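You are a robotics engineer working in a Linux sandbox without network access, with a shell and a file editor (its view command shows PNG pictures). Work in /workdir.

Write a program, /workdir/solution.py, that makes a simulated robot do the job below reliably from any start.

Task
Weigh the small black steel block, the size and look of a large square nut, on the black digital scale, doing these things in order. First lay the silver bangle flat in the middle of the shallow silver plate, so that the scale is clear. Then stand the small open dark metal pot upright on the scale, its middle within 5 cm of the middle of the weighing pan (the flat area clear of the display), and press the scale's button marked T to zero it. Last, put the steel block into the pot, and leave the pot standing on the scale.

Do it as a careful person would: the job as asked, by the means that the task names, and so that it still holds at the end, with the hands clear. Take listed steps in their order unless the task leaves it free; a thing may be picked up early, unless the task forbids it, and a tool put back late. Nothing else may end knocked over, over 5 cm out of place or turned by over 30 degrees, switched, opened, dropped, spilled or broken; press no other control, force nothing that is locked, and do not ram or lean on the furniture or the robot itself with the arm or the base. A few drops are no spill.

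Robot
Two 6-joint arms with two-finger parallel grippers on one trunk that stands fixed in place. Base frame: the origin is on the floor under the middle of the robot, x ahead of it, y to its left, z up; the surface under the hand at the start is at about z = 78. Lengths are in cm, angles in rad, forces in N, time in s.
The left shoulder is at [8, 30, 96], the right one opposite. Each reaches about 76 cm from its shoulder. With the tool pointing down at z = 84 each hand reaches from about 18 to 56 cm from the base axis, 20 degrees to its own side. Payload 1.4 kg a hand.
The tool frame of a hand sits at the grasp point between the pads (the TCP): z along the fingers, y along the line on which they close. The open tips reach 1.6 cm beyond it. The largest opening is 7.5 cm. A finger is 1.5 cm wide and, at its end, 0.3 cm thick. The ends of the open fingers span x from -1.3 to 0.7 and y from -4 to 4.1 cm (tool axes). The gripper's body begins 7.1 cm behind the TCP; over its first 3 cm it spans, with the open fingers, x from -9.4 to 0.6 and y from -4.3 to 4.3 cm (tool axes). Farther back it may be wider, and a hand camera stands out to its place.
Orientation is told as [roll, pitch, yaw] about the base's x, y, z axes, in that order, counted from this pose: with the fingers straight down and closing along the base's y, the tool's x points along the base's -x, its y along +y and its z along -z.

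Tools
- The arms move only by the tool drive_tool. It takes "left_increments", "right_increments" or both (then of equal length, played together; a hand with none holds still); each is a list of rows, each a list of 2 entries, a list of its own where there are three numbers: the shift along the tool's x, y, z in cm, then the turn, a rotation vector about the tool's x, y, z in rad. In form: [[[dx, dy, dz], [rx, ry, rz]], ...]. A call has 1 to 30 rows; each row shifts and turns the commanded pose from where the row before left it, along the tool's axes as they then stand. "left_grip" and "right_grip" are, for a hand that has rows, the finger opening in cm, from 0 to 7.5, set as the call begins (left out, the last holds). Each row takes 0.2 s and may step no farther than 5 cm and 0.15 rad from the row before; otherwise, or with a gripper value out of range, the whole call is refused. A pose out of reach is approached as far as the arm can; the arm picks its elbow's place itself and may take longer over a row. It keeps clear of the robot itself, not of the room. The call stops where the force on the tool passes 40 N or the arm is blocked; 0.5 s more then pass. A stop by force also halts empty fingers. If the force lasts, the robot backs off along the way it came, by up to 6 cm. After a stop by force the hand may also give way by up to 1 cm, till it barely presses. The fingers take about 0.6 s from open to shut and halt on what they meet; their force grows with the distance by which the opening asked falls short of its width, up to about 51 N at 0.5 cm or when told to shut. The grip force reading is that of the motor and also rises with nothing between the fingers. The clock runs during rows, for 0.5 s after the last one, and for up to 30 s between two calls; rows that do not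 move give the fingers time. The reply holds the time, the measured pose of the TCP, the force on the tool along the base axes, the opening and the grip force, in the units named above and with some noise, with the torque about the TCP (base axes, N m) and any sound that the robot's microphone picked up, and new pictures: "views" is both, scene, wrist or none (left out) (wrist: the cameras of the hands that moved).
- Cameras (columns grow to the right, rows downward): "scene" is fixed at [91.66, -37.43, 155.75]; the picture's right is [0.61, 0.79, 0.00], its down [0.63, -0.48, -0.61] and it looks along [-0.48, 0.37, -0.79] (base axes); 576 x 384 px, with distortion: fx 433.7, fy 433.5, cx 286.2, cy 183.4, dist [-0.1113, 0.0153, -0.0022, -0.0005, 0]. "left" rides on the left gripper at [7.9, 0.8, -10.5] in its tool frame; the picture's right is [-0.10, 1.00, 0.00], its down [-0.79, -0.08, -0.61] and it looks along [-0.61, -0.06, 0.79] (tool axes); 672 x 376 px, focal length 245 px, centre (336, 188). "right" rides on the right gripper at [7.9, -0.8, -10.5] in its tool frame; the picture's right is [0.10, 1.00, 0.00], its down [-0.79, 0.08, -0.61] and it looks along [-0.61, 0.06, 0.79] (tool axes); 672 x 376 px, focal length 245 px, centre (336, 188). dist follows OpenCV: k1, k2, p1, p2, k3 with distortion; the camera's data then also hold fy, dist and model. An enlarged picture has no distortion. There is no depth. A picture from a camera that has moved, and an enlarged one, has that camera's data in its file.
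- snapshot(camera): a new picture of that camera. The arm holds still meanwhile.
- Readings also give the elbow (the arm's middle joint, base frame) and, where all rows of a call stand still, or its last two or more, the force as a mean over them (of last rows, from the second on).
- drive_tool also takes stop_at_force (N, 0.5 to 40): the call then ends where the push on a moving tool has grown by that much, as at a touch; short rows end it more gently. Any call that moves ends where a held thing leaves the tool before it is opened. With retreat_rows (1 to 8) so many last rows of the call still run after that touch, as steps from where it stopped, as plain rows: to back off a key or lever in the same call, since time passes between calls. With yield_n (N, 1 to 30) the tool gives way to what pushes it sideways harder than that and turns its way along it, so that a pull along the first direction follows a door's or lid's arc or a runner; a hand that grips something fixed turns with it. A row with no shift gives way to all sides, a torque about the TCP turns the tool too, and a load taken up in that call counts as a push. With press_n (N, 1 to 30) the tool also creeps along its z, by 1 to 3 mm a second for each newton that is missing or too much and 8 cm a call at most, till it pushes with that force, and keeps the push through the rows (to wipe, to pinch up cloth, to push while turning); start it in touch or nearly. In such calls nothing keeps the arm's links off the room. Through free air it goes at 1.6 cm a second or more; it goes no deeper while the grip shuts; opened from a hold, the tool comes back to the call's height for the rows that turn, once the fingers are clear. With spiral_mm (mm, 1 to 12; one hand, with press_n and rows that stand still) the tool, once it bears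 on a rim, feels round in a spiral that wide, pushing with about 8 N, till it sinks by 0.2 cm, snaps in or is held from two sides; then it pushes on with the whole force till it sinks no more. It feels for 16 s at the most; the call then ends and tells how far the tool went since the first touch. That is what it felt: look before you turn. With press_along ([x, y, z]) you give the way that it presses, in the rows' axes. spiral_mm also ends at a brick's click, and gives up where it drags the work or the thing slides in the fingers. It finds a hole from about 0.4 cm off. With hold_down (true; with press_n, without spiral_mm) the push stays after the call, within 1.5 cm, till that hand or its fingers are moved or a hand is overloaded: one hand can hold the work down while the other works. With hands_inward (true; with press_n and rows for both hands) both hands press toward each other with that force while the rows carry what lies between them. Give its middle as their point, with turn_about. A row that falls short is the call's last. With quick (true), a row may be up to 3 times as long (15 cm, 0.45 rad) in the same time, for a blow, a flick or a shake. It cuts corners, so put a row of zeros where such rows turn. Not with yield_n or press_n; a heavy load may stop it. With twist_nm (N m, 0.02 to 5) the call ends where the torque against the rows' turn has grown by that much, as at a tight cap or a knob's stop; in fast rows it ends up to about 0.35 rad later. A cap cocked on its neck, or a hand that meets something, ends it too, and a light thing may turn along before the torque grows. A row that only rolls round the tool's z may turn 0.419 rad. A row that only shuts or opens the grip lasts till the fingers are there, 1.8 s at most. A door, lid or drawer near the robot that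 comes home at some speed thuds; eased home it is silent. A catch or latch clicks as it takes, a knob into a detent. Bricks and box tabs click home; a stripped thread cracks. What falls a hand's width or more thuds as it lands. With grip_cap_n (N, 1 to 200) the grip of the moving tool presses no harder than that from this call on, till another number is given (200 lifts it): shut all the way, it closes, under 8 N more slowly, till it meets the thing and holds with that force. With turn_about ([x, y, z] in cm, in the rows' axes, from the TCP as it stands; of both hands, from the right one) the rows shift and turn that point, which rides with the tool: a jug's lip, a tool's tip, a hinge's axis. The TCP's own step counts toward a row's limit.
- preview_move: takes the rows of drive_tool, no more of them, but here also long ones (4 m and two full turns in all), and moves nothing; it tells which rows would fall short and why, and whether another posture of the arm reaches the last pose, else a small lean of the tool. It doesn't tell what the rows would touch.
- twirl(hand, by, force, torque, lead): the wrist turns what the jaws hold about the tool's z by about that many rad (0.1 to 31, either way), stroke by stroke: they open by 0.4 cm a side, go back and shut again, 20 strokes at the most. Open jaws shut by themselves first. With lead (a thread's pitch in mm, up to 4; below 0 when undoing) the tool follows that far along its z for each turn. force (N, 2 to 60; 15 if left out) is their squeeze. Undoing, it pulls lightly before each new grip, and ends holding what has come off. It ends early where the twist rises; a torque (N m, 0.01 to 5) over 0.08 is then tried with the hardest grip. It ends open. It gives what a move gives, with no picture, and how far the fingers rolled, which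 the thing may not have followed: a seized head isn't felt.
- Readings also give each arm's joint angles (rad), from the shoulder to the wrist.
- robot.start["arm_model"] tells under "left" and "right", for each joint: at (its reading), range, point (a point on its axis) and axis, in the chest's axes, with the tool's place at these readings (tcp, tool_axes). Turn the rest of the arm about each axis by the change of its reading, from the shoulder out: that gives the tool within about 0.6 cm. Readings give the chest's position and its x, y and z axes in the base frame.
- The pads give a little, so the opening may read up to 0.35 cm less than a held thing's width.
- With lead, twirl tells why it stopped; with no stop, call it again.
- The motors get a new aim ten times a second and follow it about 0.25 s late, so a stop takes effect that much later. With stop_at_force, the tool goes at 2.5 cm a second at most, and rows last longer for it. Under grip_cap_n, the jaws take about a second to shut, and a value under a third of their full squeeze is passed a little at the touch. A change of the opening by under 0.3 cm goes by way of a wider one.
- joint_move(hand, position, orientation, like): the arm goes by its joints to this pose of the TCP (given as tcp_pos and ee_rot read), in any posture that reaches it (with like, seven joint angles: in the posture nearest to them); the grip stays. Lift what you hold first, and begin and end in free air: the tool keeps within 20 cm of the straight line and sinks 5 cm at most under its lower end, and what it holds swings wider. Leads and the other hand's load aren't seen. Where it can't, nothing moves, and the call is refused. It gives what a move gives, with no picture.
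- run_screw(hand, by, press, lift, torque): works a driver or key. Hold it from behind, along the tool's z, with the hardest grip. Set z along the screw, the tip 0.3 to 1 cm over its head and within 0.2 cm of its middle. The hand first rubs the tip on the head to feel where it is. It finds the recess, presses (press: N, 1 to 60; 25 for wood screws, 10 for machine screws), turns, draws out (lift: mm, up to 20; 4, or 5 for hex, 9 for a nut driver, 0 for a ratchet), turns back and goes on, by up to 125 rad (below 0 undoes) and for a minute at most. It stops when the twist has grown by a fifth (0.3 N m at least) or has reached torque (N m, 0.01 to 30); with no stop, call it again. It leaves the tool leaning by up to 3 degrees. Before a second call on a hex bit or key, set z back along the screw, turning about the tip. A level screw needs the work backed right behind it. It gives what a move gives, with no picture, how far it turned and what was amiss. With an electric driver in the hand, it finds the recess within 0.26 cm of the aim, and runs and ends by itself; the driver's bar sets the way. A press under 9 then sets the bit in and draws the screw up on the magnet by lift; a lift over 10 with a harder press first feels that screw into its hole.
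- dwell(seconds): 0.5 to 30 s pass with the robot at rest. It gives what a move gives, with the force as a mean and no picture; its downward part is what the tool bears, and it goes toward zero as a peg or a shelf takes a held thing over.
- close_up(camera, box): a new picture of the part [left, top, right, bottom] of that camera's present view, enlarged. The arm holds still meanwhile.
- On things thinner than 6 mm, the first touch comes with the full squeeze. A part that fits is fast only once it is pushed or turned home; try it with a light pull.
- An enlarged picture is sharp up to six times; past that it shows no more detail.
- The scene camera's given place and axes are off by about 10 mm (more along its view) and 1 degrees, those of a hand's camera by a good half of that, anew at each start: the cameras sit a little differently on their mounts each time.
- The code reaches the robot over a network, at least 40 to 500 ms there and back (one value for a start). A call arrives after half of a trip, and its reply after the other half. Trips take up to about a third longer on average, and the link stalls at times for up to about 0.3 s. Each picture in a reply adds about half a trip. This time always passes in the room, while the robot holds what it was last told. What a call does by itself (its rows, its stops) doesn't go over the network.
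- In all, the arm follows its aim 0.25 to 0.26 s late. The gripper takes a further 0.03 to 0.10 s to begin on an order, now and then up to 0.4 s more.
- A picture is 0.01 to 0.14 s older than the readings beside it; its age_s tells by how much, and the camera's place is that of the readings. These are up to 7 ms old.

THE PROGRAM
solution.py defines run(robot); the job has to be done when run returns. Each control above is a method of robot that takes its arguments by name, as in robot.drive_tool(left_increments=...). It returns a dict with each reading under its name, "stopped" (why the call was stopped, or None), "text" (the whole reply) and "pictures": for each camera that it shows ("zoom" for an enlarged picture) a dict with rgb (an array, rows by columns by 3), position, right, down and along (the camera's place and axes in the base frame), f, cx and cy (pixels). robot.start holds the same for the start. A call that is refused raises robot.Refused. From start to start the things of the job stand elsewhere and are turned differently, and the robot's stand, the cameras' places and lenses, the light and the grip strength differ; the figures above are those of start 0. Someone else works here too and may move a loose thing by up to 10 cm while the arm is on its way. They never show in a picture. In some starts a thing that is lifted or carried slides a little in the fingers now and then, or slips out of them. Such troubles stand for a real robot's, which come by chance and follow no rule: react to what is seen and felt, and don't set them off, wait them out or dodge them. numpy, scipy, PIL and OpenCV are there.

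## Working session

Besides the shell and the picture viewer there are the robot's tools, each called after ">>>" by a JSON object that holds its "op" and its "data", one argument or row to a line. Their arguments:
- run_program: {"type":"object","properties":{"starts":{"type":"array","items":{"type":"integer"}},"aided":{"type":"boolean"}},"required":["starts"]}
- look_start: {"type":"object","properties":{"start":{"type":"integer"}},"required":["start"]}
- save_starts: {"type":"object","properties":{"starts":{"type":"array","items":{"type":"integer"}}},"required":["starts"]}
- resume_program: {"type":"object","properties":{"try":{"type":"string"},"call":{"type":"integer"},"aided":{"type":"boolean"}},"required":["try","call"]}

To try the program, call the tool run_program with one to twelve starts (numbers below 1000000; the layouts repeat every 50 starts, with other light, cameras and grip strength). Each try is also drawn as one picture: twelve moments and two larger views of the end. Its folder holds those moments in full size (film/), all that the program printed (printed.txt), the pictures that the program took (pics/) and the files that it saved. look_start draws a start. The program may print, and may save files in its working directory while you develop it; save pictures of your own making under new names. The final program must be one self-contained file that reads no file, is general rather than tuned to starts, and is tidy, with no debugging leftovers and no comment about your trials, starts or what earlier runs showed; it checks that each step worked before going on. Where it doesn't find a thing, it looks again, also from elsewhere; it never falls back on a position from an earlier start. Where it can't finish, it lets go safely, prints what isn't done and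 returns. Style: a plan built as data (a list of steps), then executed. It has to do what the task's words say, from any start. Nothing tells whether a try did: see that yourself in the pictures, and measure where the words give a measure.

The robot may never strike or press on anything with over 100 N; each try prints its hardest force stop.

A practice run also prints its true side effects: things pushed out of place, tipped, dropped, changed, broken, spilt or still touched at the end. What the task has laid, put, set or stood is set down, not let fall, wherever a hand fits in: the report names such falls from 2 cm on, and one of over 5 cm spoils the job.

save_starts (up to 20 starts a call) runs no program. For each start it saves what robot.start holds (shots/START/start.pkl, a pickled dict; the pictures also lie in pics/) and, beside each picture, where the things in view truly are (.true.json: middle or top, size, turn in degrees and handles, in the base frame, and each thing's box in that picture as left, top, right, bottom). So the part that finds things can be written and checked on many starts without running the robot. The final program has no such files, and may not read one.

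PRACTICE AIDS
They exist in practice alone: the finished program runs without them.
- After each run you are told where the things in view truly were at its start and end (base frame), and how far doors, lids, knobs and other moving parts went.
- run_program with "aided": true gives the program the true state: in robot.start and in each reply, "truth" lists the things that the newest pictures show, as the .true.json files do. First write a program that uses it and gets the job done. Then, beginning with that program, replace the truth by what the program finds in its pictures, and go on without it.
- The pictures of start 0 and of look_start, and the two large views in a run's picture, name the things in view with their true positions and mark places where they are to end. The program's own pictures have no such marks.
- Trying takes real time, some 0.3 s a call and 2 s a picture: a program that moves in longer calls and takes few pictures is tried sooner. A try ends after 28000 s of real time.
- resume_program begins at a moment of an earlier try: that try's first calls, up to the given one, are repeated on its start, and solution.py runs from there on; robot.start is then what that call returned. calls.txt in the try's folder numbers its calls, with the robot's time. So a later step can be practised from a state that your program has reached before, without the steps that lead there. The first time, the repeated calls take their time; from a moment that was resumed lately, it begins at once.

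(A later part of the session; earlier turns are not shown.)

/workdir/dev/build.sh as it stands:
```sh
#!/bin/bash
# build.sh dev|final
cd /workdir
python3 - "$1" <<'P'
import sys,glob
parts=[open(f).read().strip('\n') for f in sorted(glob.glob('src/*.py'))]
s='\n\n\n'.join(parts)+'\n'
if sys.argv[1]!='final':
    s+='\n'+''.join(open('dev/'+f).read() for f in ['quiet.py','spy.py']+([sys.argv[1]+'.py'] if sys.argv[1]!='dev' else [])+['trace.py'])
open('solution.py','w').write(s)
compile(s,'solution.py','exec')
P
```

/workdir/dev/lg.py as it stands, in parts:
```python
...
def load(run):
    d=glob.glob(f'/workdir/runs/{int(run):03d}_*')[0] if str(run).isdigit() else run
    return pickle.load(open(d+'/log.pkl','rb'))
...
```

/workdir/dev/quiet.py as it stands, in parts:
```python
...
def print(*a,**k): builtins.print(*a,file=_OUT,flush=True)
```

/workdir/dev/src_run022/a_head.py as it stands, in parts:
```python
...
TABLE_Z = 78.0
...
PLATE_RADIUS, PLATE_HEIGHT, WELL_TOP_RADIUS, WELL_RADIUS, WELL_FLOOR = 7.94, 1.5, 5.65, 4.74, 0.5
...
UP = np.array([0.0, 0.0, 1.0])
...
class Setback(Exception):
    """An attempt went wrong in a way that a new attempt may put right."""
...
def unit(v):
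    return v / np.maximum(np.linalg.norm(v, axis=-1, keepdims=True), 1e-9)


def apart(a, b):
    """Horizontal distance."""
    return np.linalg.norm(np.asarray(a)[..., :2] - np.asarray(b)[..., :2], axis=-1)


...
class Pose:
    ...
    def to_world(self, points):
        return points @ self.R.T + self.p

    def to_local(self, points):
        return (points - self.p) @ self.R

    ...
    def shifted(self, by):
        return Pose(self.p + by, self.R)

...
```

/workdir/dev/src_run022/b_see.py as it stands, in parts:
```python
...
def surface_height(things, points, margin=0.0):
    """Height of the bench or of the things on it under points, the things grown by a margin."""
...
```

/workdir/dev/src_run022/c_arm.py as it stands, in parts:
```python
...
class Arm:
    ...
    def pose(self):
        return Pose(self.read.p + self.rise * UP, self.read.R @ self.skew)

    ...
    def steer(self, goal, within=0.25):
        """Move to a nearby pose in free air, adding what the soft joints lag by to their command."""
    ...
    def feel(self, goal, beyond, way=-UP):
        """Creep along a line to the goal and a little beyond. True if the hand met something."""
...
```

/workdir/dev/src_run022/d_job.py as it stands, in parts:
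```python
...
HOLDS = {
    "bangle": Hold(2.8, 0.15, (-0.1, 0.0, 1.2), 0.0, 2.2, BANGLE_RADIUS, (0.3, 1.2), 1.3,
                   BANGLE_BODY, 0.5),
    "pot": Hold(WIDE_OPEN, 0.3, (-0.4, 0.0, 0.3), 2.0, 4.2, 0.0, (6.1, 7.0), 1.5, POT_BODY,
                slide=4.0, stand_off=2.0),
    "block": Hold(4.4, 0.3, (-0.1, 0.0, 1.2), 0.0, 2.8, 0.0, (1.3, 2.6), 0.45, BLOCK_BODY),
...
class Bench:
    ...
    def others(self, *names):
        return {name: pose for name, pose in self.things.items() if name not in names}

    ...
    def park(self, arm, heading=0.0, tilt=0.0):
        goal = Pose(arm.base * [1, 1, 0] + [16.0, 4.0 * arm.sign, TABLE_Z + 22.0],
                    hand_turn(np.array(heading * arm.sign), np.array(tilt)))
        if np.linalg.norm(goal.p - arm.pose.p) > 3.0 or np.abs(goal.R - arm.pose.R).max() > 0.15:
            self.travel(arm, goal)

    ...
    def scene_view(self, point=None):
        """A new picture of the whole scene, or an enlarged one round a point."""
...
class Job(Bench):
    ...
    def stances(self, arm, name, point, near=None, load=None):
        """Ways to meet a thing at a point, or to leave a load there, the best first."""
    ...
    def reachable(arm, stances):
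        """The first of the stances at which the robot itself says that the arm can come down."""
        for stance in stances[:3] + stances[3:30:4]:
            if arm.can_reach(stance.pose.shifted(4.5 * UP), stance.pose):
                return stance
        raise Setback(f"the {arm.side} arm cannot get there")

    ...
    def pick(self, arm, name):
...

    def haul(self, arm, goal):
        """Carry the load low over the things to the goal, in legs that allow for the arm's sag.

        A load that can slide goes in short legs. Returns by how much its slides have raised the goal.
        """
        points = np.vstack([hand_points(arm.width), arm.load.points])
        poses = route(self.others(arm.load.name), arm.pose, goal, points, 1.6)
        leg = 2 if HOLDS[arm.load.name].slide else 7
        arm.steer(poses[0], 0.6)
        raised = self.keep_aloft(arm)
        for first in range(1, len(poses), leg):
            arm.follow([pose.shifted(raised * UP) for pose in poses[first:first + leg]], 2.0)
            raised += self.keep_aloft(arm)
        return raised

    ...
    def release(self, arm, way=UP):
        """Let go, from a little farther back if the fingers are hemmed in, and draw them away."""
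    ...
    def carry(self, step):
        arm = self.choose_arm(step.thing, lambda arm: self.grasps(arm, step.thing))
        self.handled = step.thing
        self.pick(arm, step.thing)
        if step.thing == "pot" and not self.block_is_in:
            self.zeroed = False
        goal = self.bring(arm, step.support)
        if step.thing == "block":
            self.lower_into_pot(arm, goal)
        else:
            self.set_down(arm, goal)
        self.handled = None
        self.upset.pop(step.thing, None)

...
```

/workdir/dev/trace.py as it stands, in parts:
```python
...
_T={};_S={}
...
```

```bash
cd /workdir && for s in 120 121 164 168 178 127; do echo == $s; grep -E "SLID|RAISED|Setback|true scale" runs/023_start$s/out.txt | cut -c1-150; done; grep -n -A32 "Step: stand" runs/023_start164/out.txt | cut -c1-150 | head -60
```

```text
== 120
SLID gap -5.8 part 0.44 [43.5  -3.1  81.55] -> [43.1  -3.3  79.85] tilt 0 w 6.46
  [133] aloft raised 2.05  believed-true [ 0.14 -0.03  0.47] true gap 1.8 RAISED
== 121
SLID gap 1.3 part 0.00 [ 40.3  -13.2   81.55] -> [ 37.7  -13.9   77.95] tilt 0 w 0.0
Setback: the pot has slipped from the fingers
  [172] aloft raised 2.40  believed-true [-0.32  0.12  0.4 ] true gap 2.2 RAISED
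Setback: the pot has slipped from the fingers
== 164
SLID gap 0.6 part 0.50 [ 41.6  -10.3   81.45] -> [ 43.   -12.8   78.75] tilt 5 w 0.21
Setback: the pot has slipped from the fingers
   true scale [39.9  0.2 78.1] -> [39.9  0.3 78.7] tilt 6
   true scale [39.9  0.3 78.7] -> [39.9  0.3 78.8] tilt 7
   true scale [39.9  0.3 78.8] -> [39.9  0.3 78.9] tilt 8
   true scale [39.9  0.3 78.9] -> [39.4  2.4 80. ] tilt 18
   true scale [39.4  2.4 80. ] -> [38.6  6.3 79.5] tilt 13
   true scale [38.6  6.3 79.5] -> [37.8 10.  79.7] tilt 15
Setback: the scale is not where it was
   true scale [37.8 10.  79.6] -> [37.8  9.6 78. ] tilt 0
== 168
SLID gap 3.1 part 0.39 [56.7  -6.   80.55] -> [55.6  -7.   77.95] tilt 0 w 0.0
Setback: the pot has slipped from the fingers
   true scale [41.1 -0.1 78.1] -> [41.  -0.1 78.7] tilt 5
   true scale [41.1  0.1 78.7] -> [41.2  0.1 78. ] tilt 0
== 178
SLID gap 5.5 part 0.32 [ 47.7  -17.1   80.15] -> [ 44.9  -17.8   77.95] tilt 0 w 0.0
Setback: the pot has slipped from the fingers
== 127
SLID gap -3.1 part 0.59 [59.5  -1.2  81.45] -> [57.4  -2.3  79.75] tilt 0 w 0.0
Setback: the pot has slipped from the fingers
29:Step: stand the pot on the middle of the weighing pan
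30-  mount right [  7.53  -0.22 -10.55] calls 3
31-  [82] right  scale  m0.94 v0.76 n0.47 err [-0.47  0.88  0.  ] lift -0.02 slant [ 2.  -0.1]  
32-  [86] right  pot    m0.86 v1.00 n0.44 err [0.09 0.27 0.05] lift 0.28 slant [-0.3 -0. ]  
33-  [91] right  pot    m0.81 v1.00 n0.59 err [0.02 0.43 0.05] lift -0.03 slant [-0.2 -0.1]  
34-  [108] feel False [-0.   -0.03  0.11] rise -0.22
35-  [109] grip right 6.53 tilt 18 r 38
36-  [110] right  pot    m0.84 v0.57 n0.15 err [-0.01  0.35  0.05] lift 0.01 slant [-0.1 -0. ]  
37-  [114] aloft raised 0.00  believed-true [-0.03  0.25  0.13] true gap 1.0 
38-  [116] aloft raised 0.00  believed-true [-0.14  0.46  0.09] true gap 2.7 
39-  [118] aloft raised 0.00  believed-true [-0.2   0.6   0.07] true gap 3.2 
40-  [121] grip right 0.21 tilt 18 r 41
41-SLID gap 0.6 part 0.50 [ 41.6  -10.3   81.45] -> [ 43.   -12.8   78.75] tilt 5 w 0.21
42-Setback: the pot has slipped from the fingers
43-  [134] feel True [0.01 0.15 6.88] rise -0.24
44-  [137] zoom   scale  m0.91 v1.00 n0.39 err [-0.21  0.13  0.  ]   
45-  [138] zoom   plate  m0.88 v1.00 n0.46 err [-0.18  0.23  0.  ]   
46-  [139] zoom   pot    m0.10 v1.00 n0.10 err [ 0.53 -3.14  0.05]  UP 0 0s MISS
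47-  [139] zoom   pot    m0.72 v1.00 n0.48 err [-0.23 -0.04  0.05]  UP 0 2s 
48-  [140] zoom   bangle m0.84 v1.00 n0.30 err [-0.64  0.64  0.12]   
49-  [141] zoom   block  m0.84 v1.00 n0.68 err [-0.2  -0.09  0.  ]   
50:Step: stand the pot on the middle of the weighing pan
51-  [146] left   pot    m0.89 v1.00 n0.53 err [0.12 0.33 0.05] lift 0.13 slant [ 0.5 -0.7] UP 0 2s 
52-  [150] left   pot    m0.82 v1.00 n0.38 err [0.38 0.56 0.05] lift 0.30 slant [0.4 0.2] UP 0 2s 
53-  [167] feel False [-0.03  0.03  0.05] rise -0.03
54-  [168] grip left 6.54 tilt 25 r 55
55-  [169] left   pot    m0.75 v0.57 n0.41 err [ 0.34  0.43 -0.05] lift -0.01 slant [ 0.6 -0.9] UP 0 0s 
56-   true scale [39.9  0.2 78.1] -> [39.9  0.3 78.7] tilt 6
57-   true scale [39.9  0.3 78.7] -> [39.9  0.3 78.8] tilt 7
58-   true scale [39.9  0.3 78.8] -> [39.9  0.3 78.9] tilt 8
59-  [175] aloft raised 0.00  believed-true [0.41 0.52 0.2 ] true gap 1.0 
60-   true scale [39.9  0.3 78.9] -> [39.4  2.4 80. ] tilt 18
61-  [177] aloft raised 0.00  believed-true [0.35 0.49 0.1 ] true gap 3.5 
62-   true scale [39.4  2.4 80. ] -> [38.6  6.3 79.5] tilt 13
63-   true block [33.7 12.3 78. ] -> [33.2 15.8 78. ] tilt 0
64-  [179] aloft raised 0.00  believed-true [0.24 0.5  0.03] true gap 2.5 
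65-   true scale [38.6  6.3 79.5] -> [37.8 10.  79.7] tilt 15
66-   true block [33.2 15.8 78. ] -> [32.4 19.2 78. ] tilt 0
67-  [181] aloft raised 0.00  believed-true [ 0.25  0.45 -0.02] true gap 2.9 
68-  [183] aloft raised 0.00  believed-true [0.27 0.42 0.02] true gap 2.8 
69-  [184] left   scale  m0.29 v0.42 n0.25 err [ 3.76 -5.99 -1.6 ] lift 0.21 slant [ 0.5 -0.4]  MISS
70-  [184] left   scale  m0.42 v0.30 n0.21 err [ 4.55 -0.55 -1.6 ] lift 0.14 slant [-0.3 -0.6]  MISS
71-  [185] zoom   scale  m0.24 v1.00 n0.20 err [-1.65 -6.19 -1.6 ]   MISS
72-  [186] scene  scale  m0.47 v1.00 n0.33 err [-2.04 -0.26 -1.6 ]   MISS
73-  [187] zoom   scale  m0.38 v1.00 n0.27 err [-1.75 -0.39 -1.6 ]   MISS
74-Setback: the scale is not where it was
75-  [190] aloft raised 0.00  believed-true [0.25 0.44 0.03] true gap 2.8 
76-   true scale [37.8 10.  79.6] -> [37.8  9.6 78. ] tilt 0
77-  [192] aloft raised 0.00  believed-true [0.06 0.24 0.03] true gap 2.7 
78-  [194] aloft raised 0.00  believed-true [ 0.13  0.29 -0.01] true gap 1.8 
79-  [196] aloft raised 0.00  believed-true [0.1  0.34 0.1 ] true gap 1.5 
80-  [198] aloft raised 0.00  believed-true [0.1  0.38 0.03] true gap 1.0 
81-  [213] feel True [ 0.23 -0.25  0.02] rise -0.03
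82-  [217] zoom   scale  m0.23 v1.00 n0.22 err [ 0.88 -6.96  0.  ]   MISS
--
91:Step: stand the pot on the middle of the weighing pan
92-  [230] right  pot    m0.75 v1.00 n0.47 err [-0.06  0.59  0.05] lift -0.01 slant [ 0.4 -0. ] UP 0 1s 
93-  [230] right  pot    m0.75 v1.00 n0.31 err [-0.06  0.59  0.05] lift -0.01 slant [ 0.4 -0. ] UP 0 4s 
94-  [233] right  pot    m0.79 v1.00 n0.62 err [-0.13  0.59  0.05] lift 0.07 slant [0.  0.1] UP 0 1s 
95-  [233] right  pot    m0.79 v1.00 n0.62 err [-0.13  0.59  0.05] lift 0.07 slant [0.  0.1] UP 0 4s 
```

```bash
cd /workdir && cat dev/lg.py | head -40; python3 dev/lg.py pics runs/023_start164 | sed -n 18,40p | cut -c1-150
```

```text
import pickle,sys,glob,cv2,numpy as np
def load(run):
    d=glob.glob(f'/workdir/runs/{int(run):03d}_*')[0] if str(run).isdigit() else run
    return pickle.load(open(d+'/log.pkl','rb'))
def pic(e):
    c,p=list(e['reply']['pictures'].items())[0]
    return {**p,'rgb':cv2.imdecode(p['rgb'],1)}
def montage(ims,path,cols=3,w=560):
    h=int(w*0.6);rows=(len(ims)+cols-1)//cols;W=np.zeros((rows*h,cols*w,3),np.uint8)
    for j,(im,t) in enumerate(ims):
        s=min(w/im.shape[1],h/im.shape[0]);im=cv2.resize(im,None,fx=s,fy=s,interpolation=cv2.INTER_AREA if s<1 else cv2.INTER_CUBIC)[:h,:w].copy()
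        cv2.putText(im,t,(4,14),0,.5,(255,0,0),1);W[j//cols*h:j//cols*h+im.shape[0],j%cols*w:j%cols*w+im.shape[1]]=im
    cv2.imwrite(path,W[...,::-1])
if __name__=='__main__':
    L=load(sys.argv[2]);np.set_printoptions(precision=2,suppress=True)
    if sys.argv[1]=='calls':
        for i in range(int(sys.argv[3]),min(len(L),int(sys.argv[4]))):
            e=L[i];r=e['reply'];hs=[h for h in('left','right') if h+'_increments' in e['args']]
            if hs and e['call']=='drive_tool':
                h=hs[0];rows=e['args'][h+'_increments']
                print(i,h[0],r['time_s'],len(rows),'sum',np.sum([x[0] for x in rows],0),'p',r[h+'_tcp_pos'],'F',r[h+'_force'],'w',r[h+'_grip_width'],r[h+'_grip_force'],r['stopped'] or '',r.get('heard',''))
            else: print(i,e['call'],str(e['args'])[:60],r['text'][:150] if e['call']=='preview_move' else '')
    else:
        sel=sys.argv[3:]
        montage([(pic(e)['rgb'],f"{i} {e['tag']}") for i,e in enumerate(L) if e['reply']['pictures'] and i and (not sel or e['tag'] in sel or str(i) in sel)],'/workdir/dev/w.png')
```

View /workdir/runs/023_start164/film.png

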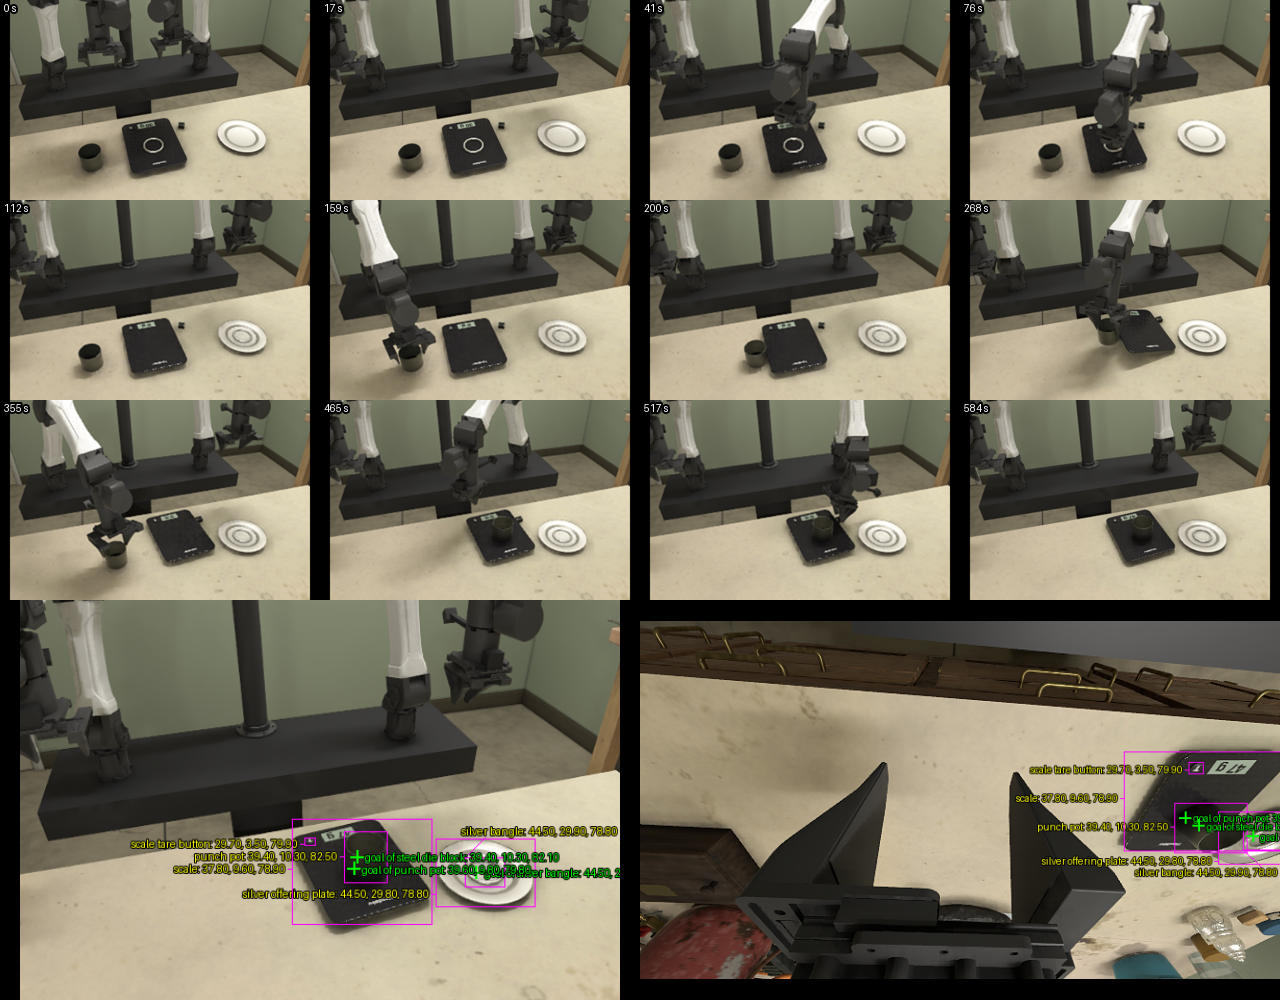

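```bash
cd /workdir && python3 dev/lg.py pics runs/023_start164 139 150 169 175 177 179; python3 dev/lg.py calls runs/023_start164 165 181 | cut -c1-170; python3 - <<'E'
import sys;sys.path.insert(0,'dev')
from lg import *
L=load('runs/023_start164')
for i in (139,150,169,175,177,179):
    print(i,[(t['name'],t.get('centre'),t.get('tilt')) for t in L[i]['reply']['truth'] if t['name'] in('punch pot','scale')])
E
```

```text
165 l 237.3 2 sum [0.14 0.02 0.26] p [43.1, -10.97, 82.53] F [-0.3, 0.3, 1.9] w 7.49 0.0  
166 l 238.4 2 sum [0.16 0.   0.26] p [43.01, -10.89, 82.14] F [-1.8, 1.1, 2.6] w 7.49 0.0  
167 l 239.5 2 sum [0.12 0.   0.28] p [42.98, -10.89, 81.79] F [-0.8, 0.7, 1.6] w 7.49 0.0  
168 l 241.1 4 sum [0. 0. 0.] p [42.99, -10.94, 81.81] F [-0.6, 0.2, 1.9] w 6.54 51.1  
169 l 242.0 1 sum [0. 0. 0.] p [42.99, -10.94, 81.81] F [0.3, -0.4, 1.9] w 6.54 50.9  
170 preview_move {'left_increments': [[[4.918917974375814, 6.823229914893204, every row is in reach
171 l 244.8 8 sum [-1.36 -0.13 -3.  ] p [42.62, -10.79, 82.99] F [-2.3, 2.4, -4.5] w 6.54 50.7  
172 l 246.9 7 sum [-1.24  0.05 -1.77] p [42.62, -10.66, 84.29] F [5.7, -5.0, -5.2] w 6.54 51.1  
173 l 248.6 5 sum [-0.78  0.01 -0.53] p [42.62, -10.63, 84.45] F [3.3, -3.9, -5.4] w 6.54 50.7  
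174 l 250.1 4 sum [-0.74 -0.01 -0.35] p [42.7, -10.64, 84.81] F [8.4, -9.2, -5.0] w 6.54 50.9  
175 l 250.9 1 sum [0. 0. 0.] p [42.71, -10.62, 84.77] F [2.7, -3.7, -5.2] w 6.54 50.8  
176 l 253.9 10 sum [ 3.12  2.02 -2.88] p [41.89, -7.99, 87.28] F [3.7, -6.3, -4.0] w 6.54 50.6  
177 l 254.8 1 sum [0. 0. 0.] p [41.89, -7.99, 87.27] F [4.9, -6.9, -3.4] w 6.54 51.1  
178 l 257.7 9 sum [ 3.24  2.48 -0.08] p [41.27, -4.29, 86.1] F [4.4, -6.5, -3.7] w 6.54 51.3  
179 l 258.6 1 sum [0. 0. 0.] p [41.27, -4.28, 86.1] F [5.1, -6.9, -3.9] w 6.54 51.6  
180 l 261.5 9 sum [ 2.61  2.43 -1.41] p [40.77, -0.43, 86.46] F [5.5, -6.4, -3.8] w 6.54 50.4  
139 [('punch pot', [43.0, -11.8, 80.7], 0), ('scale', [40.0, 0.0, 78.9], 0)]
150 [('punch pot', [43.0, -11.8, 80.7], 0), ('scale', [40.0, 0.0, 78.9], 0)]
169 [('punch pot', [43.1, -11.7, 80.8], 0), ('scale', [40.0, 0.0, 78.9], 0)]
175 [('punch pot', [42.7, -11.4, 83.5], 2), ('scale', [39.9, 0.3, 79.8], 8)]
177 [('punch pot', [41.9, -8.8, 86.1], 2), ('scale', [39.4, 2.4, 80.9], 18)]
179 [('punch pot', [41.4, -5.1, 85.0], 2), ('scale', [38.6, 6.3, 80.4], 13)]
```

View /workdir/dev/w.png

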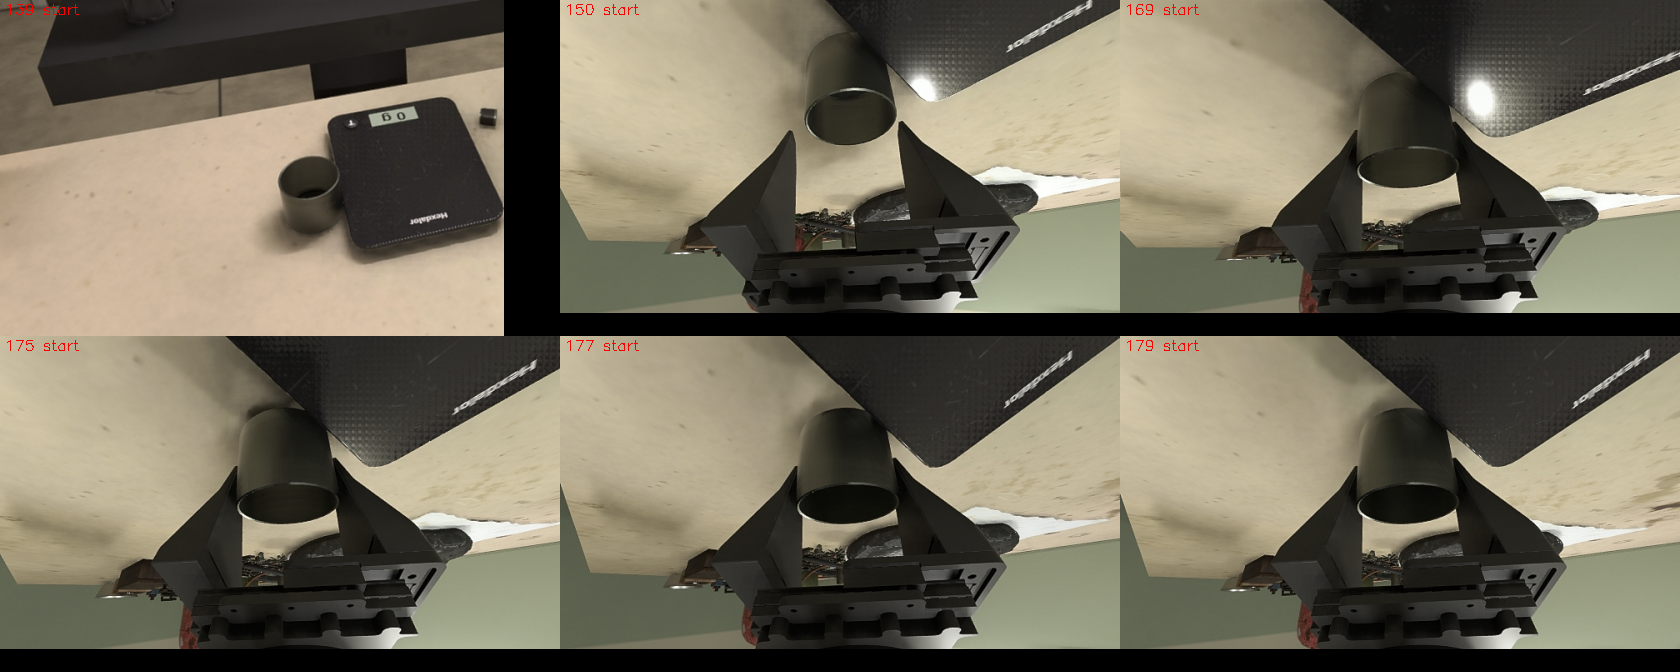

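```bash
cd /workdir && python3 - <<'E'
p='src/d_job.py';s=open(p).read()
s=s.replace('''    def haul(self, arm, goal):
''','''    def draw_clear(self, arm, name):
        """Draw a load away from anything that it stands against, lest that rise with it."""
        thing = self.things[name]
        points = thing.to_world(HOLDS[name].body)
        hemmed = surface_height(self.others(name), points, 1.5) > thing.p[2] + 0.5
        if hemmed.any():
            away = unit((thing.p - points[hemmed].mean(0)) * [1, 1, 0])
            arm.steer(arm.pose.shifted(1.8 * away + 0.5 * UP), 0.6)

    def haul(self, arm, goal):
''')
s=s.replace('''        self.pick(arm, step.thing)
''','''        self.pick(arm, step.thing)
        self.draw_clear(arm, step.thing)
''')
open(p,'w').write(s)
E
grep -n -A16 "def carry" src/d_job.py; cat >> dev/trace.py <<'E'
_dc=Job.draw_clear
def _d(j,a,n):
    p=a.pose.p.copy();_dc(j,a,n)
    if np.linalg.norm(a.pose.p-p)>.05: print('  DRAWN',n,a.pose.p-p)
Job.draw_clear=_d
E
dev/build.sh exp6
```

```text
528:    def carry(self, step):
529-        arm = self.choose_arm(step.thing, lambda arm: self.grasps(arm, step.thing))
530-        self.handled = step.thing
531-        self.pick(arm, step.thing)
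532-        self.draw_clear(arm, step.thing)
533-        if step.thing == "pot" and not self.block_is_in:
534-            self.zeroed = False
535-        goal = self.bring(arm, step.support)
536-        if step.thing == "block":
537-            self.lower_into_pot(arm, goal)
538-        else:
539-            self.set_down(arm, goal)
540-        self.handled = None
541-        self.upset.pop(step.thing, None)
542-
543-    def press(self, step):
544-        def presses(arm, near=None):
```

```bash
cd /workdir && python3 - <<'E'
p='src/d_job.py';s=open(p).read()
s=s.replace('''        self.draw_clear(arm, step.thing)
        if step.thing == "pot" and not self.block_is_in:
            self.zeroed = False
''','''        if step.thing == "pot" and not self.block_is_in:
            self.zeroed = False
        self.draw_clear(arm, step.thing)
''')
open(p,'w').write(s)
E
cat > dev/exp7.py <<'E'
# ---- dev: at its first carry each thing is left against the scale's side (pot, block) or the plate's rim (bangle)
import random as _random
_LEFT=set()
_bring=Job.bring
def _b(job,arm,support):
    n=arm.load.name
    if n in _LEFT: return _bring(job,arm,support)
    _LEFT.add(n);g=_random.Random(int(job.scene.grey.sum())+len(_LEFT));S=job.things['scale'];r={'pot':3.25,'block':1.1,'bangle':3.35}[n]
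    if n=='bangle':
        if g.random()<.5: return _bring(job,arm,support)
        P=job.things['plate'].p;a=g.uniform(2.6,3.3);inward=-np.array([np.cos(a),np.sin(a),0]);at=P-inward*(PLATE_RADIUS+r-.3)
    else:
        side=-1 if n=='pot' else 1
        at=S.to_world(np.array([g.uniform(-3,7),side*(8.5+r),0]));inward=-side*S.R[:,1]
        if n=='block' and g.random()<.6: at=S.to_world(np.array([-11-r,g.uniform(0,6),0]));inward=S.R[:,0]
    at[2]=TABLE_Z
    goal=job.reachable(arm,job.stances(arm,n,at-1.5*inward,load=arm.load)).pose
    job.haul(arm,goal.shifted(2.6*UP));arm.steer(goal.shifted(.7*UP));arm.steer(goal.shifted(1.5*inward+.4*UP),.15);arm.feel(goal.shifted(1.5*inward),2.0)
    job.things[n]=Pose(at);job.release(arm);job.park(arm)
    job.scene_view();print('LEFT',n,'at',_T.get(n),'tilt',_T.get(n+'t'),'scale-local',S.to_local(_T.get(n)),'to plate %.1f'%apart(_T[n],_T['plate']))
    raise Setback('injected')
Job.bring=_b
E
dev/build.sh exp7
```

```text
(no output)
```

>>> {"op": "run_program", "data": {
  "starts": [164,168,121,104,106,110,113,122],
  "aided": true
}}

```text
start 164: the program ran to its end; ended at 695 s after 501 calls; force stops 0; side effects: none; picture: runs/024_start164/film.png
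truly, at the start (base frame, cm): silver bangle middle [41.8, 0.0, 80.1], turned -90.0 degrees; silver plate top [44.5, 29.6, 78.5], turned -139.0 degrees; punch pot middle [42.6, -19.2, 80.7], turned 131.0 degrees; scale pan top [41.8, 0.0, 79.8], turned -90.0 degrees; scale tare button middle [31.4, -5.5, 79.9], slid to -0.0 (shut 0.0, open 0.2); steel die block middle [33.7, 12.1, 78.8], turned 65.0 degrees; scale middle [40.0, 0.0, 78.9], turned -90.0 degrees; silver offering plate middle [44.5, 29.6, 78.8], turned -139.0 degrees; middle left upper drawer middle [42.7, -12.5, 63.7], slid to 0.0 (shut 0.0, open 34.0)
truly, at the end (base frame, cm): silver bangle middle [44.4, 29.5, 78.8], turned -48.0 degrees; silver plate top [44.5, 29.4, 78.5], turned -138.0 degrees; punch pot middle [42.3, -0.1, 82.5], turned 134.0 degrees; scale pan top [42.2, 0.4, 79.8], turned -91.0 degrees; scale tare button middle [31.8, -5.0, 79.9], slid to -0.0 (shut 0.0, open 0.2); steel die block middle [43.2, 0.5, 81.0], turned 130.0 degrees; silver offering plate middle [44.5, 29.4, 78.8], turned -138.0 degrees; scale middle [40.4, 0.4, 78.9], turned -91.0 degrees
truly, parts that move: scale tare button slides from 0 (shut) to 2 (open) mm: -0 at the start, -0 to 2 on the way, -0 at the end; middle left upper drawer slides from 0 (shut) to 340 (open) mm: 0 at the start, 0 to 0 on the way, 0 at the end; far left upper drawer slides from 0 (shut) to 340 (open) mm: 0 at the start, 0 to 0 on the way, 0 at the end; middle left lower drawer slides from 0 (shut) to 340 (open) mm: 0 at the start, 0 to 0 on the way, 0 at the end; far left lower drawer slides from 0 (shut) to 340 (open) mm: 0 at the start, 0 to 0 on the way, 0 at the end

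start 168: the program ran to its end; ended at 668 s after 454 calls; force stops 0; side effects: none; picture: runs/024_start168/film.png
truly, at the start (base frame, cm): silver bangle middle [43.2, 0.0, 80.1], turned -90.0 degrees; silver plate top [53.1, 33.4, 78.5], turned -111.0 degrees; punch pot middle [58.9, -5.9, 80.7], turned -60.0 degrees; scale pan top [43.2, 0.0, 79.8], turned -90.0 degrees; scale tare button middle [32.8, -5.5, 79.9], slid to -0.0 (shut 0.0, open 0.2); steel die block middle [41.0, 15.1, 78.8], turned -179.0 degrees; scale middle [41.4, 0.0, 78.9], turned -90.0 degrees; silver offering plate middle [53.1, 33.4, 78.8], turned -111.0 degrees; middle left upper drawer middle [47.7, -12.5, 63.7], slid to 0.0 (shut 0.0, open 34.0)
truly, at the end (base frame, cm): silver bangle middle [53.6, 33.2, 78.8], turned -42.0 degrees; silver plate top [53.1, 33.4, 78.5], turned -111.0 degrees; punch pot middle [43.5, 0.6, 82.5], turned -36.0 degrees; scale pan top [43.6, 0.8, 79.8], turned -91.0 degrees; scale tare button middle [33.1, -4.6, 79.9], slid to -0.0 (shut 0.0, open 0.2); steel die block middle [43.3, 0.6, 81.0], turned -137.0 degrees; silver offering plate middle [53.1, 33.4, 78.8], turned -111.0 degrees; scale middle [41.8, 0.8, 78.9], turned -91.0 degrees
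truly, parts that move: scale tare button slides from 0 (shut) to 2 (open) mm: -0 at the start, -0 to 2 on the way, -0 at the end; middle left upper drawer slides from 0 (shut) to 340 (open) mm: 0 at the start, 0 to 0 on the way, 0 at the end; middle left lower drawer slides from 0 (shut) to 340 (open) mm: 0 at the start, 0 to 0 on the way, 0 at the end; far left upper drawer slides from 0 (shut) to 340 (open) mm: 0 at the start, 0 to 0 on the way, 0 at the end; far left lower drawer slides from 0 (shut) to 340 (open) mm: 0 at the start, 0 to 0 on the way, 0 at the end

start 121: the program ran to its end; ended at 624 s after 402 calls; force stops 0; side effects: none; picture: runs/024_start121/film.png
truly, at the start (base frame, cm): silver bangle middle [42.1, 0.0, 80.1], turned -90.0 degrees; silver plate top [49.1, 22.6, 78.5], turned -112.0 degrees; punch pot middle [43.6, -21.9, 80.7], turned 173.0 degrees; scale pan top [42.1, 0.0, 79.8], turned -90.0 degrees; scale tare button middle [31.7, -5.5, 79.9], slid to -0.0 (shut 0.0, open 0.2); steel die block middle [31.0, 22.5, 78.8], turned -154.0 degrees; scale middle [40.3, 0.0, 78.9], turned -90.0 degrees; silver offering plate middle [49.1, 22.6, 78.8], turned -112.0 degrees; middle left upper drawer middle [42.7, -12.5, 63.7], slid to 0.0 (shut 0.0, open 34.0)
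truly, at the end (base frame, cm): silver bangle middle [49.2, 22.6, 78.8], turned -57.0 degrees; silver plate top [49.1, 22.6, 78.5], turned -112.0 degrees; punch pot middle [42.2, -0.3, 82.5], turned -167.0 degrees; scale pan top [42.1, 0.0, 79.8], turned -90.0 degrees; scale tare button middle [31.7, -5.5, 79.9], slid to -0.0 (shut 0.0, open 0.2); steel die block middle [42.7, -0.8, 81.0], turned 139.0 degrees; silver offering plate middle [49.1, 22.6, 78.8], turned -112.0 degrees; scale middle [40.3, 0.0, 78.9], turned -90.0 degrees
truly, parts that move: scale tare button slides from 0 (shut) to 2 (open) mm: -0 at the start, -0 to 2 on the way, -0 at the end; middle left upper drawer slides from 0 (shut) to 340 (open) mm: 0 at the start, 0 to 0 on the way, 0 at the end; far left upper drawer slides from 0 (shut) to 340 (open) mm: 0 at the start, 0 to 0 on the way, 0 at the end; middle left lower drawer slides from 0 (shut) to 340 (open) mm: 0 at the start, 0 to 0 on the way, 0 at the end; far left lower drawer slides from 0 (shut) to 340 (open) mm: 0 at the start, 0 to 0 on the way, 0 at the end

start 104: the program ran to its end; ended at 678 s after 463 calls; force stops 1, the hardest at 40 N; side effects: none; picture: runs/024_start104/film.png
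truly, at the start (base frame, cm): silver bangle middle [48.8, -9.6, 80.1], turned -90.0 degrees; silver plate top [57.8, 11.5, 78.5], turned 118.0 degrees; punch pot middle [52.4, -26.5, 80.7], turned 40.0 degrees; scale pan top [48.8, -9.6, 79.8], turned -90.0 degrees; scale tare button middle [38.4, -15.1, 79.9], slid to -0.0 (shut 0.0, open 0.2); steel die block middle [36.4, 16.6, 78.8], turned -140.0 degrees; scale middle [47.0, -9.6, 78.9], turned -90.0 degrees; silver offering plate middle [57.8, 11.5, 78.8], turned 118.0 degrees; middle left upper drawer middle [42.7, -17.5, 63.7], slid to 0.0 (shut 0.0, open 34.0)
truly, at the end (base frame, cm): silver bangle middle [57.7, 11.6, 78.8], turned -90.0 degrees; silver plate top [57.7, 11.5, 78.5], turned 118.0 degrees; punch pot middle [48.5, -9.1, 82.5], turned 53.0 degrees; scale pan top [48.8, -9.1, 79.8], turned -89.0 degrees; scale tare button middle [38.5, -14.8, 79.9], slid to -0.0 (shut 0.0, open 0.2); steel die block middle [50.4, 1.0, 78.8], turned -155.0 degrees; scale middle [47.0, -9.1, 78.9], turned -89.0 degrees; far left upper drawer middle [42.7, 39.5, 63.7], slid to 0.0 (shut 0.0, open 34.0)
truly, parts that move: scale tare button slides from 0 (shut) to 2 (open) mm: -0 at the start, -0 to 2 on the way, -0 at the end; middle left upper drawer slides from 0 (shut) to 340 (open) mm: 0 at the start, 0 to 0 on the way, 0 at the end; far left upper drawer slides from 0 (shut) to 340 (open) mm: 0 at the start, 0 to 0 on the way, 0 at the end; middle left lower drawer slides from 0 (shut) to 340 (open) mm: 0 at the start, 0 to 0 on the way, 0 at the end; far left lower drawer slides from 0 (shut) to 340 (open) mm: 0 at the start, 0 to 0 on the way, 0 at the end

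start 106: the program ran to its end; ended at 615 s after 403 calls; force stops 0; side effects: none; picture: runs/024_start106/film.png
truly, at the start (base frame, cm): silver bangle middle [51.5, -5.0, 80.1], turned -90.0 degrees; silver plate top [57.6, 22.8, 78.5], turned 22.0 degrees; punch pot middle [54.4, -20.0, 80.7], turned -91.0 degrees; scale pan top [51.5, -5.0, 79.8], turned -90.0 degrees; scale tare button middle [41.1, -10.5, 79.9], slid to -0.0 (shut 0.0, open 0.2); steel die block middle [30.3, 3.7, 78.8], turned -87.0 degrees; scale middle [49.7, -5.0, 78.9], turned -90.0 degrees; middle left upper drawer middle [42.7, -17.5, 63.7], slid to 0.0 (shut 0.0, open 34.0); silver offering plate middle [57.6, 22.8, 78.8], turned 22.0 degrees
truly, at the end (base frame, cm): silver bangle middle [58.0, 22.6, 78.8], turned -39.0 degrees; silver plate top [57.6, 22.6, 78.5], turned 22.0 degrees; punch pot middle [52.3, -4.9, 82.5], turned -71.0 degrees; scale pan top [52.7, -5.0, 79.8], turned -91.0 degrees; scale tare button middle [42.1, -10.2, 79.9], slid to -0.0 (shut 0.0, open 0.2); steel die block middle [53.1, -4.3, 81.0], turned -148.0 degrees; silver offering plate middle [57.6, 22.6, 78.8], turned 22.0 degrees
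truly, parts that move: scale tare button slides from 0 (shut) to 2 (open) mm: -0 at the start, -0 to 2 on the way, -0 at the end; middle left upper drawer slides from 0 (shut) to 340 (open) mm: 0 at the start, 0 to 0 on the way, 0 at the end; far left upper drawer slides from 0 (shut) to 340 (open) mm: 0 at the start, 0 to 0 on the way, 0 at the end; middle left lower drawer slides from 0 (shut) to 340 (open) mm: 0 at the start, 0 to 0 on the way, 0 at the end; far left lower drawer slides from 0 (shut) to 340 (open) mm: 0 at the start, 0 to 0 on the way, 0 at the end

start 110: the program ran to its end; ended at 632 s after 434 calls; force stops 0; side effects: none; picture: runs/024_start110/film.png
truly, at the start (base frame, cm): silver bangle middle [48.8, -13.7, 80.1], turned -90.0 degrees; silver plate top [55.3, 17.6, 78.5], turned 80.0 degrees; punch pot middle [43.3, -35.8, 80.7], turned 20.0 degrees; scale pan top [48.8, -13.7, 79.8], turned -90.0 degrees; scale tare button middle [38.4, -19.2, 79.9], slid to -0.0 (shut 0.0, open 0.2); steel die block middle [36.3, 15.6, 78.8], turned -169.0 degrees; scale middle [47.0, -13.7, 78.9], turned -90.0 degrees; silver offering plate middle [55.3, 17.6, 78.8], turned 80.0 degrees; middle left upper drawer middle [42.7, -12.5, 63.7], slid to 0.0 (shut 0.0, open 34.0)
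truly, at the end (base frame, cm): silver bangle middle [55.7, 17.6, 78.8], turned -40.0 degrees; silver plate top [55.3, 17.6, 78.5], turned 79.0 degrees; punch pot middle [49.3, -13.6, 82.5], turned 45.0 degrees; scale pan top [50.5, -13.5, 79.8], turned -92.0 degrees; scale tare button middle [39.9, -18.6, 79.9], slid to -0.0 (shut 0.0, open 0.2); steel die block middle [49.0, -13.8, 81.0], turned -156.0 degrees; scale middle [48.7, -13.4, 78.9], turned -92.0 degrees; silver offering plate middle [55.3, 17.6, 78.8], turned 79.0 degrees
truly, parts that move: scale tare button slides from 0 (shut) to 2 (open) mm: -0 at the start, -0 to 2 on the way, -0 at the end; middle left upper drawer slides from 0 (shut) to 340 (open) mm: 0 at the start, 0 to 0 on the way, 0 at the end; far left upper drawer slides from 0 (shut) to 340 (open) mm: 0 at the start, 0 to 0 on the way, 0 at the end; middle left lower drawer slides from 0 (shut) to 340 (open) mm: 0 at the start, 0 to 0 on the way, 0 at the end; far left lower drawer slides from 0 (shut) to 340 (open) mm: 0 at the start, 0 to 0 on the way, 0 at the end

start 113: the program ran to its end; ended at 948 s after 525 calls; force stops 0; side effects: none; picture: runs/024_start113/film.png
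truly, at the start (base frame, cm): silver bangle middle [35.1, -5.0, 80.1], turned -90.0 degrees; silver plate top [38.7, 28.6, 78.5], turned 104.0 degrees; punch pot middle [38.7, -28.4, 80.7], turned 94.0 degrees; scale pan top [35.1, -5.0, 79.8], turned -90.0 degrees; scale tare button middle [24.7, -10.5, 79.9], slid to -0.0 (shut 0.0, open 0.2); steel die block middle [26.8, 8.6, 78.8], turned -100.0 degrees; silver offering plate middle [38.7, 28.6, 78.8], turned 104.0 degrees; scale middle [33.3, -5.0, 78.9], turned -90.0 degrees; middle left upper drawer middle [42.7, -17.5, 63.7], slid to 0.0 (shut 0.0, open 34.0); far left upper drawer middle [42.7, 39.5, 63.7], slid to 0.0 (shut 0.0, open 34.0); finished hollow crown middle [69.3, 36.0, 84.1], turned -90.0 degrees
truly, at the end (base frame, cm): silver bangle middle [39.0, 28.2, 78.8], turned -46.0 degrees; silver plate top [38.8, 28.4, 78.5], turned 104.0 degrees; punch pot middle [35.3, -4.5, 82.5], turned 130.0 degrees; scale pan top [35.1, -5.0, 79.8], turned -90.0 degrees; scale tare button middle [24.7, -10.5, 79.9], slid to -0.0 (shut 0.0, open 0.2); silver offering plate middle [38.8, 28.4, 78.8], turned 104.0 degrees; scale middle [33.3, -5.0, 78.9], turned -90.0 degrees; middle left upper drawer middle [42.7, -17.5, 63.7], slid to 0.0 (shut 0.0, open 34.0)
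truly, parts that move: scale tare button slides from 0 (shut) to 2 (open) mm: -0 at the start, -0 to 2 on the way, -0 at the end; middle left upper drawer slides from 0 (shut) to 340 (open) mm: 0 at the start, 0 to 0 on the way, 0 at the end; far left upper drawer slides from 0 (shut) to 340 (open) mm: 0 at the start, 0 to 0 on the way, 0 at the end; middle left lower drawer slides from 0 (shut) to 340 (open) mm: 0 at the start, 0 to 0 on the way, 0 at the end; far left lower drawer slides from 0 (shut) to 340 (open) mm: 0 at the start, 0 to 0 on the way, 0 at the end

start 122: the program ran to its end; ended at 656 s after 452 calls; force stops 0; side effects: none; picture: runs/024_start122/film.png
truly, at the start (base frame, cm): silver bangle middle [48.8, -7.2, 80.1], turned -90.0 degrees; silver plate top [53.6, 23.2, 78.5], turned 117.0 degrees; punch pot middle [58.6, -31.6, 80.7], turned 23.0 degrees; scale pan top [48.8, -7.2, 79.8], turned -90.0 degrees; scale tare button middle [38.4, -12.7, 79.9], slid to -0.0 (shut 0.0, open 0.2); steel die block middle [37.4, 9.4, 78.8], turned 99.0 degrees; scale middle [47.0, -7.2, 78.9], turned -90.0 degrees; silver offering plate middle [53.6, 23.2, 78.8], turned 117.0 degrees; middle left upper drawer middle [42.7, -12.5, 63.7], slid to 0.0 (shut 0.0, open 34.0)
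truly, at the end (base frame, cm): silver bangle middle [54.0, 23.2, 78.8], turned -91.0 degrees; silver plate top [53.6, 23.1, 78.5], turned 117.0 degrees; punch pot middle [48.8, -8.4, 82.5], turned 56.0 degrees; scale pan top [48.7, -8.5, 79.8], turned -92.0 degrees; scale tare button middle [38.1, -13.6, 79.9], slid to -0.0 (shut 0.0, open 0.2); steel die block middle [49.3, -8.1, 81.0], turned 29.0 degrees; silver offering plate middle [53.6, 23.1, 78.8], turned 117.0 degrees; scale middle [46.9, -8.4, 78.9], turned -92.0 degrees
truly, parts that move: scale tare button slides from 0 (shut) to 2 (open) mm: -0 at the start, -0 to 2 on the way, -0 at the end; middle left upper drawer slides from 0 (shut) to 340 (open) mm: 0 at the start, 0 to 0 on the way, 0 at the end; far left upper drawer slides from 0 (shut) to 340 (open) mm: 0 at the start, 0 to 0 on the way, 0 at the end; middle left lower drawer slides from 0 (shut) to 340 (open) mm: 0 at the start, 0 to 0 on the way, 0 at the end; far left lower drawer slides from 0 (shut) to 340 (open) mm: 0 at the start, 0 to 0 on the way, 0 at the end
```

```bash
cd /workdir && for s in 164 168 121 104 106 110 113 122; do echo == $s; grep -E "LEFT|DRAWN|Setback|true scale|Done|Not|Error" runs/024_start$s/out.txt | grep -v injected | cut -c1-130; done
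```

```text
== 164
LEFT pot at [ 41.3  -11.4   77.95] tilt 0 scale-local [  1.44 -12.29  -0.05] to plate 40.9
  DRAWN pot [-0.1  -1.65  0.11]
   true scale [40.1  0.3 78. ] -> [40.4  0.4 78. ] tilt 0
LEFT block at [27.7  5.1 78. ] tilt 0 scale-local [-12.07   4.97   0.  ] to plate 29.5
Setback: the fingers did not close well on the block
Setback: the fingers landed on the block
Setback: the fingers landed on the block
Done: the block is in the pot on the zeroed scale.
== 168
LEFT bangle at [42.5  36.3  77.88] tilt 0 scale-local [-0.6  36.69 -0.12] to plate 11.0
  DRAWN bangle [-2.05  0.38  0.09]
LEFT pot at [ 42.7  -10.9   77.95] tilt 0 scale-local [  1.42 -12.65  -0.05] to plate 45.5
  DRAWN pot [ 0.18 -1.97  0.08]
LEFT block at [29.3  5.7 78. ] tilt 0 scale-local [-11.8   6.    0. ] to plate 36.5
  DRAWN block [-1.36 -1.07  0.41]
Done: the block is in the pot on the zeroed scale.
== 121
LEFT pot at [ 38.7  -11.8   77.95] tilt 0 scale-local [ -1.51 -12.07  -0.05] to plate 35.9
  DRAWN pot [-0.02 -1.74  0.11]
LEFT block at [37.6 10.1 78. ] tilt 0 scale-local [-2.52  9.63  0.  ] to plate 17.0
  DRAWN block [0.72 1.7  0.48]
Done: the block is in the pot on the zeroed scale.
== 104
   true scale [47.  -9.5 78. ] -> [47.1 -9.2 78. ] tilt 0
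LEFT pot at [ 48.4  -20.8   77.95] tilt 0 scale-local [  1.76 -12.61  -0.05] to plate 33.6
  DRAWN pot [ 0.01 -1.87  0.12]
LEFT block at [50.4  1.  78. ] tilt 0 scale-local [ 3.61 10.14  0.  ] to plate 12.8
Setback: right arm: stopped in row 2 (right hand): the force on the tool passed its limit at 40 N (the readings are from after the
Setback: the fingers did not close well on the block
Setback: the block is not where it was
Setback: the fingers landed on the block
Setback: the block is not where it was
Not done: put the steel block into the pot
== 106
LEFT pot at [ 52.9  -16.9   77.95] tilt 0 scale-local [  3.69 -11.66  -0.05] to plate 39.8
  DRAWN pot [-0.12 -2.09  0.04]
   true scale [49.7 -5.  78. ] -> [50.2 -4.9 78. ] tilt 0
LEFT block at [38.4 -4.2 78. ] tilt 0 scale-local [-11.54   0.99   0.  ] to plate 33.0
  DRAWN block [-1.57  0.49  0.48]
Done: the block is in the pot on the zeroed scale.
== 110
LEFT pot at [ 52.   -25.3   77.95] tilt 0 scale-local [  5.36 -12.35  -0.05] to plate 43.0
  DRAWN pot [ 0.07 -1.69  0.08]
   true scale [ 47.2 -13.5  78. ] -> [ 47.6 -13.5  78. ] tilt 0
LEFT block at [ 36.2 -12.3  78. ] tilt 0 scale-local [-10.46   2.37   0.  ] to plate 35.5
  DRAWN block [-1.87  0.31  0.35]
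Done: the block is in the pot on the zeroed scale.
== 113
LEFT bangle at [28.5  28.8  77.88] tilt 0 scale-local [-6.61 33.62 -0.12] to plate 10.3
  DRAWN bangle [-2.26 -0.03  0.42]
LEFT pot at [ 37.4  -16.8   77.95] tilt 0 scale-local [  4.06 -11.84  -0.05] to plate 45.2
  DRAWN pot [-0.24 -2.03  0.08]
LEFT block at [ 19.6 -10.9   4.6] tilt 180 scale-local [-13.8   -5.47 -73.4 ] to plate 43.7
Setback: the block is not where it was
Setback: right arm: out of reach
Setback: the right arm cannot get there
Setback: the left arm cannot get there
Setback: the right arm cannot get there
Not done: put the steel block into the pot
== 122
LEFT bangle at [43.1  23.7  77.88] tilt 0 scale-local [-3.51 31.1  -0.12] to plate 10.5
  DRAWN bangle [-2.26  0.03  0.34]
LEFT pot at [ 46.1  -18.8   77.95] tilt 0 scale-local [ -0.69 -12.47  -0.05] to plate 42.6
  DRAWN pot [-0.09 -1.99  0.05]
   true scale [47.  -6.9 78. ] -> [47.  -7.5 78. ] tilt 0
LEFT block at [49.2  2.1 78. ] tilt 0 scale-local [2.25 9.18 0.  ] to plate 21.5
  DRAWN block [-0.08  1.44  0.4 ]
Done: the block is in the pot on the zeroed scale.
```

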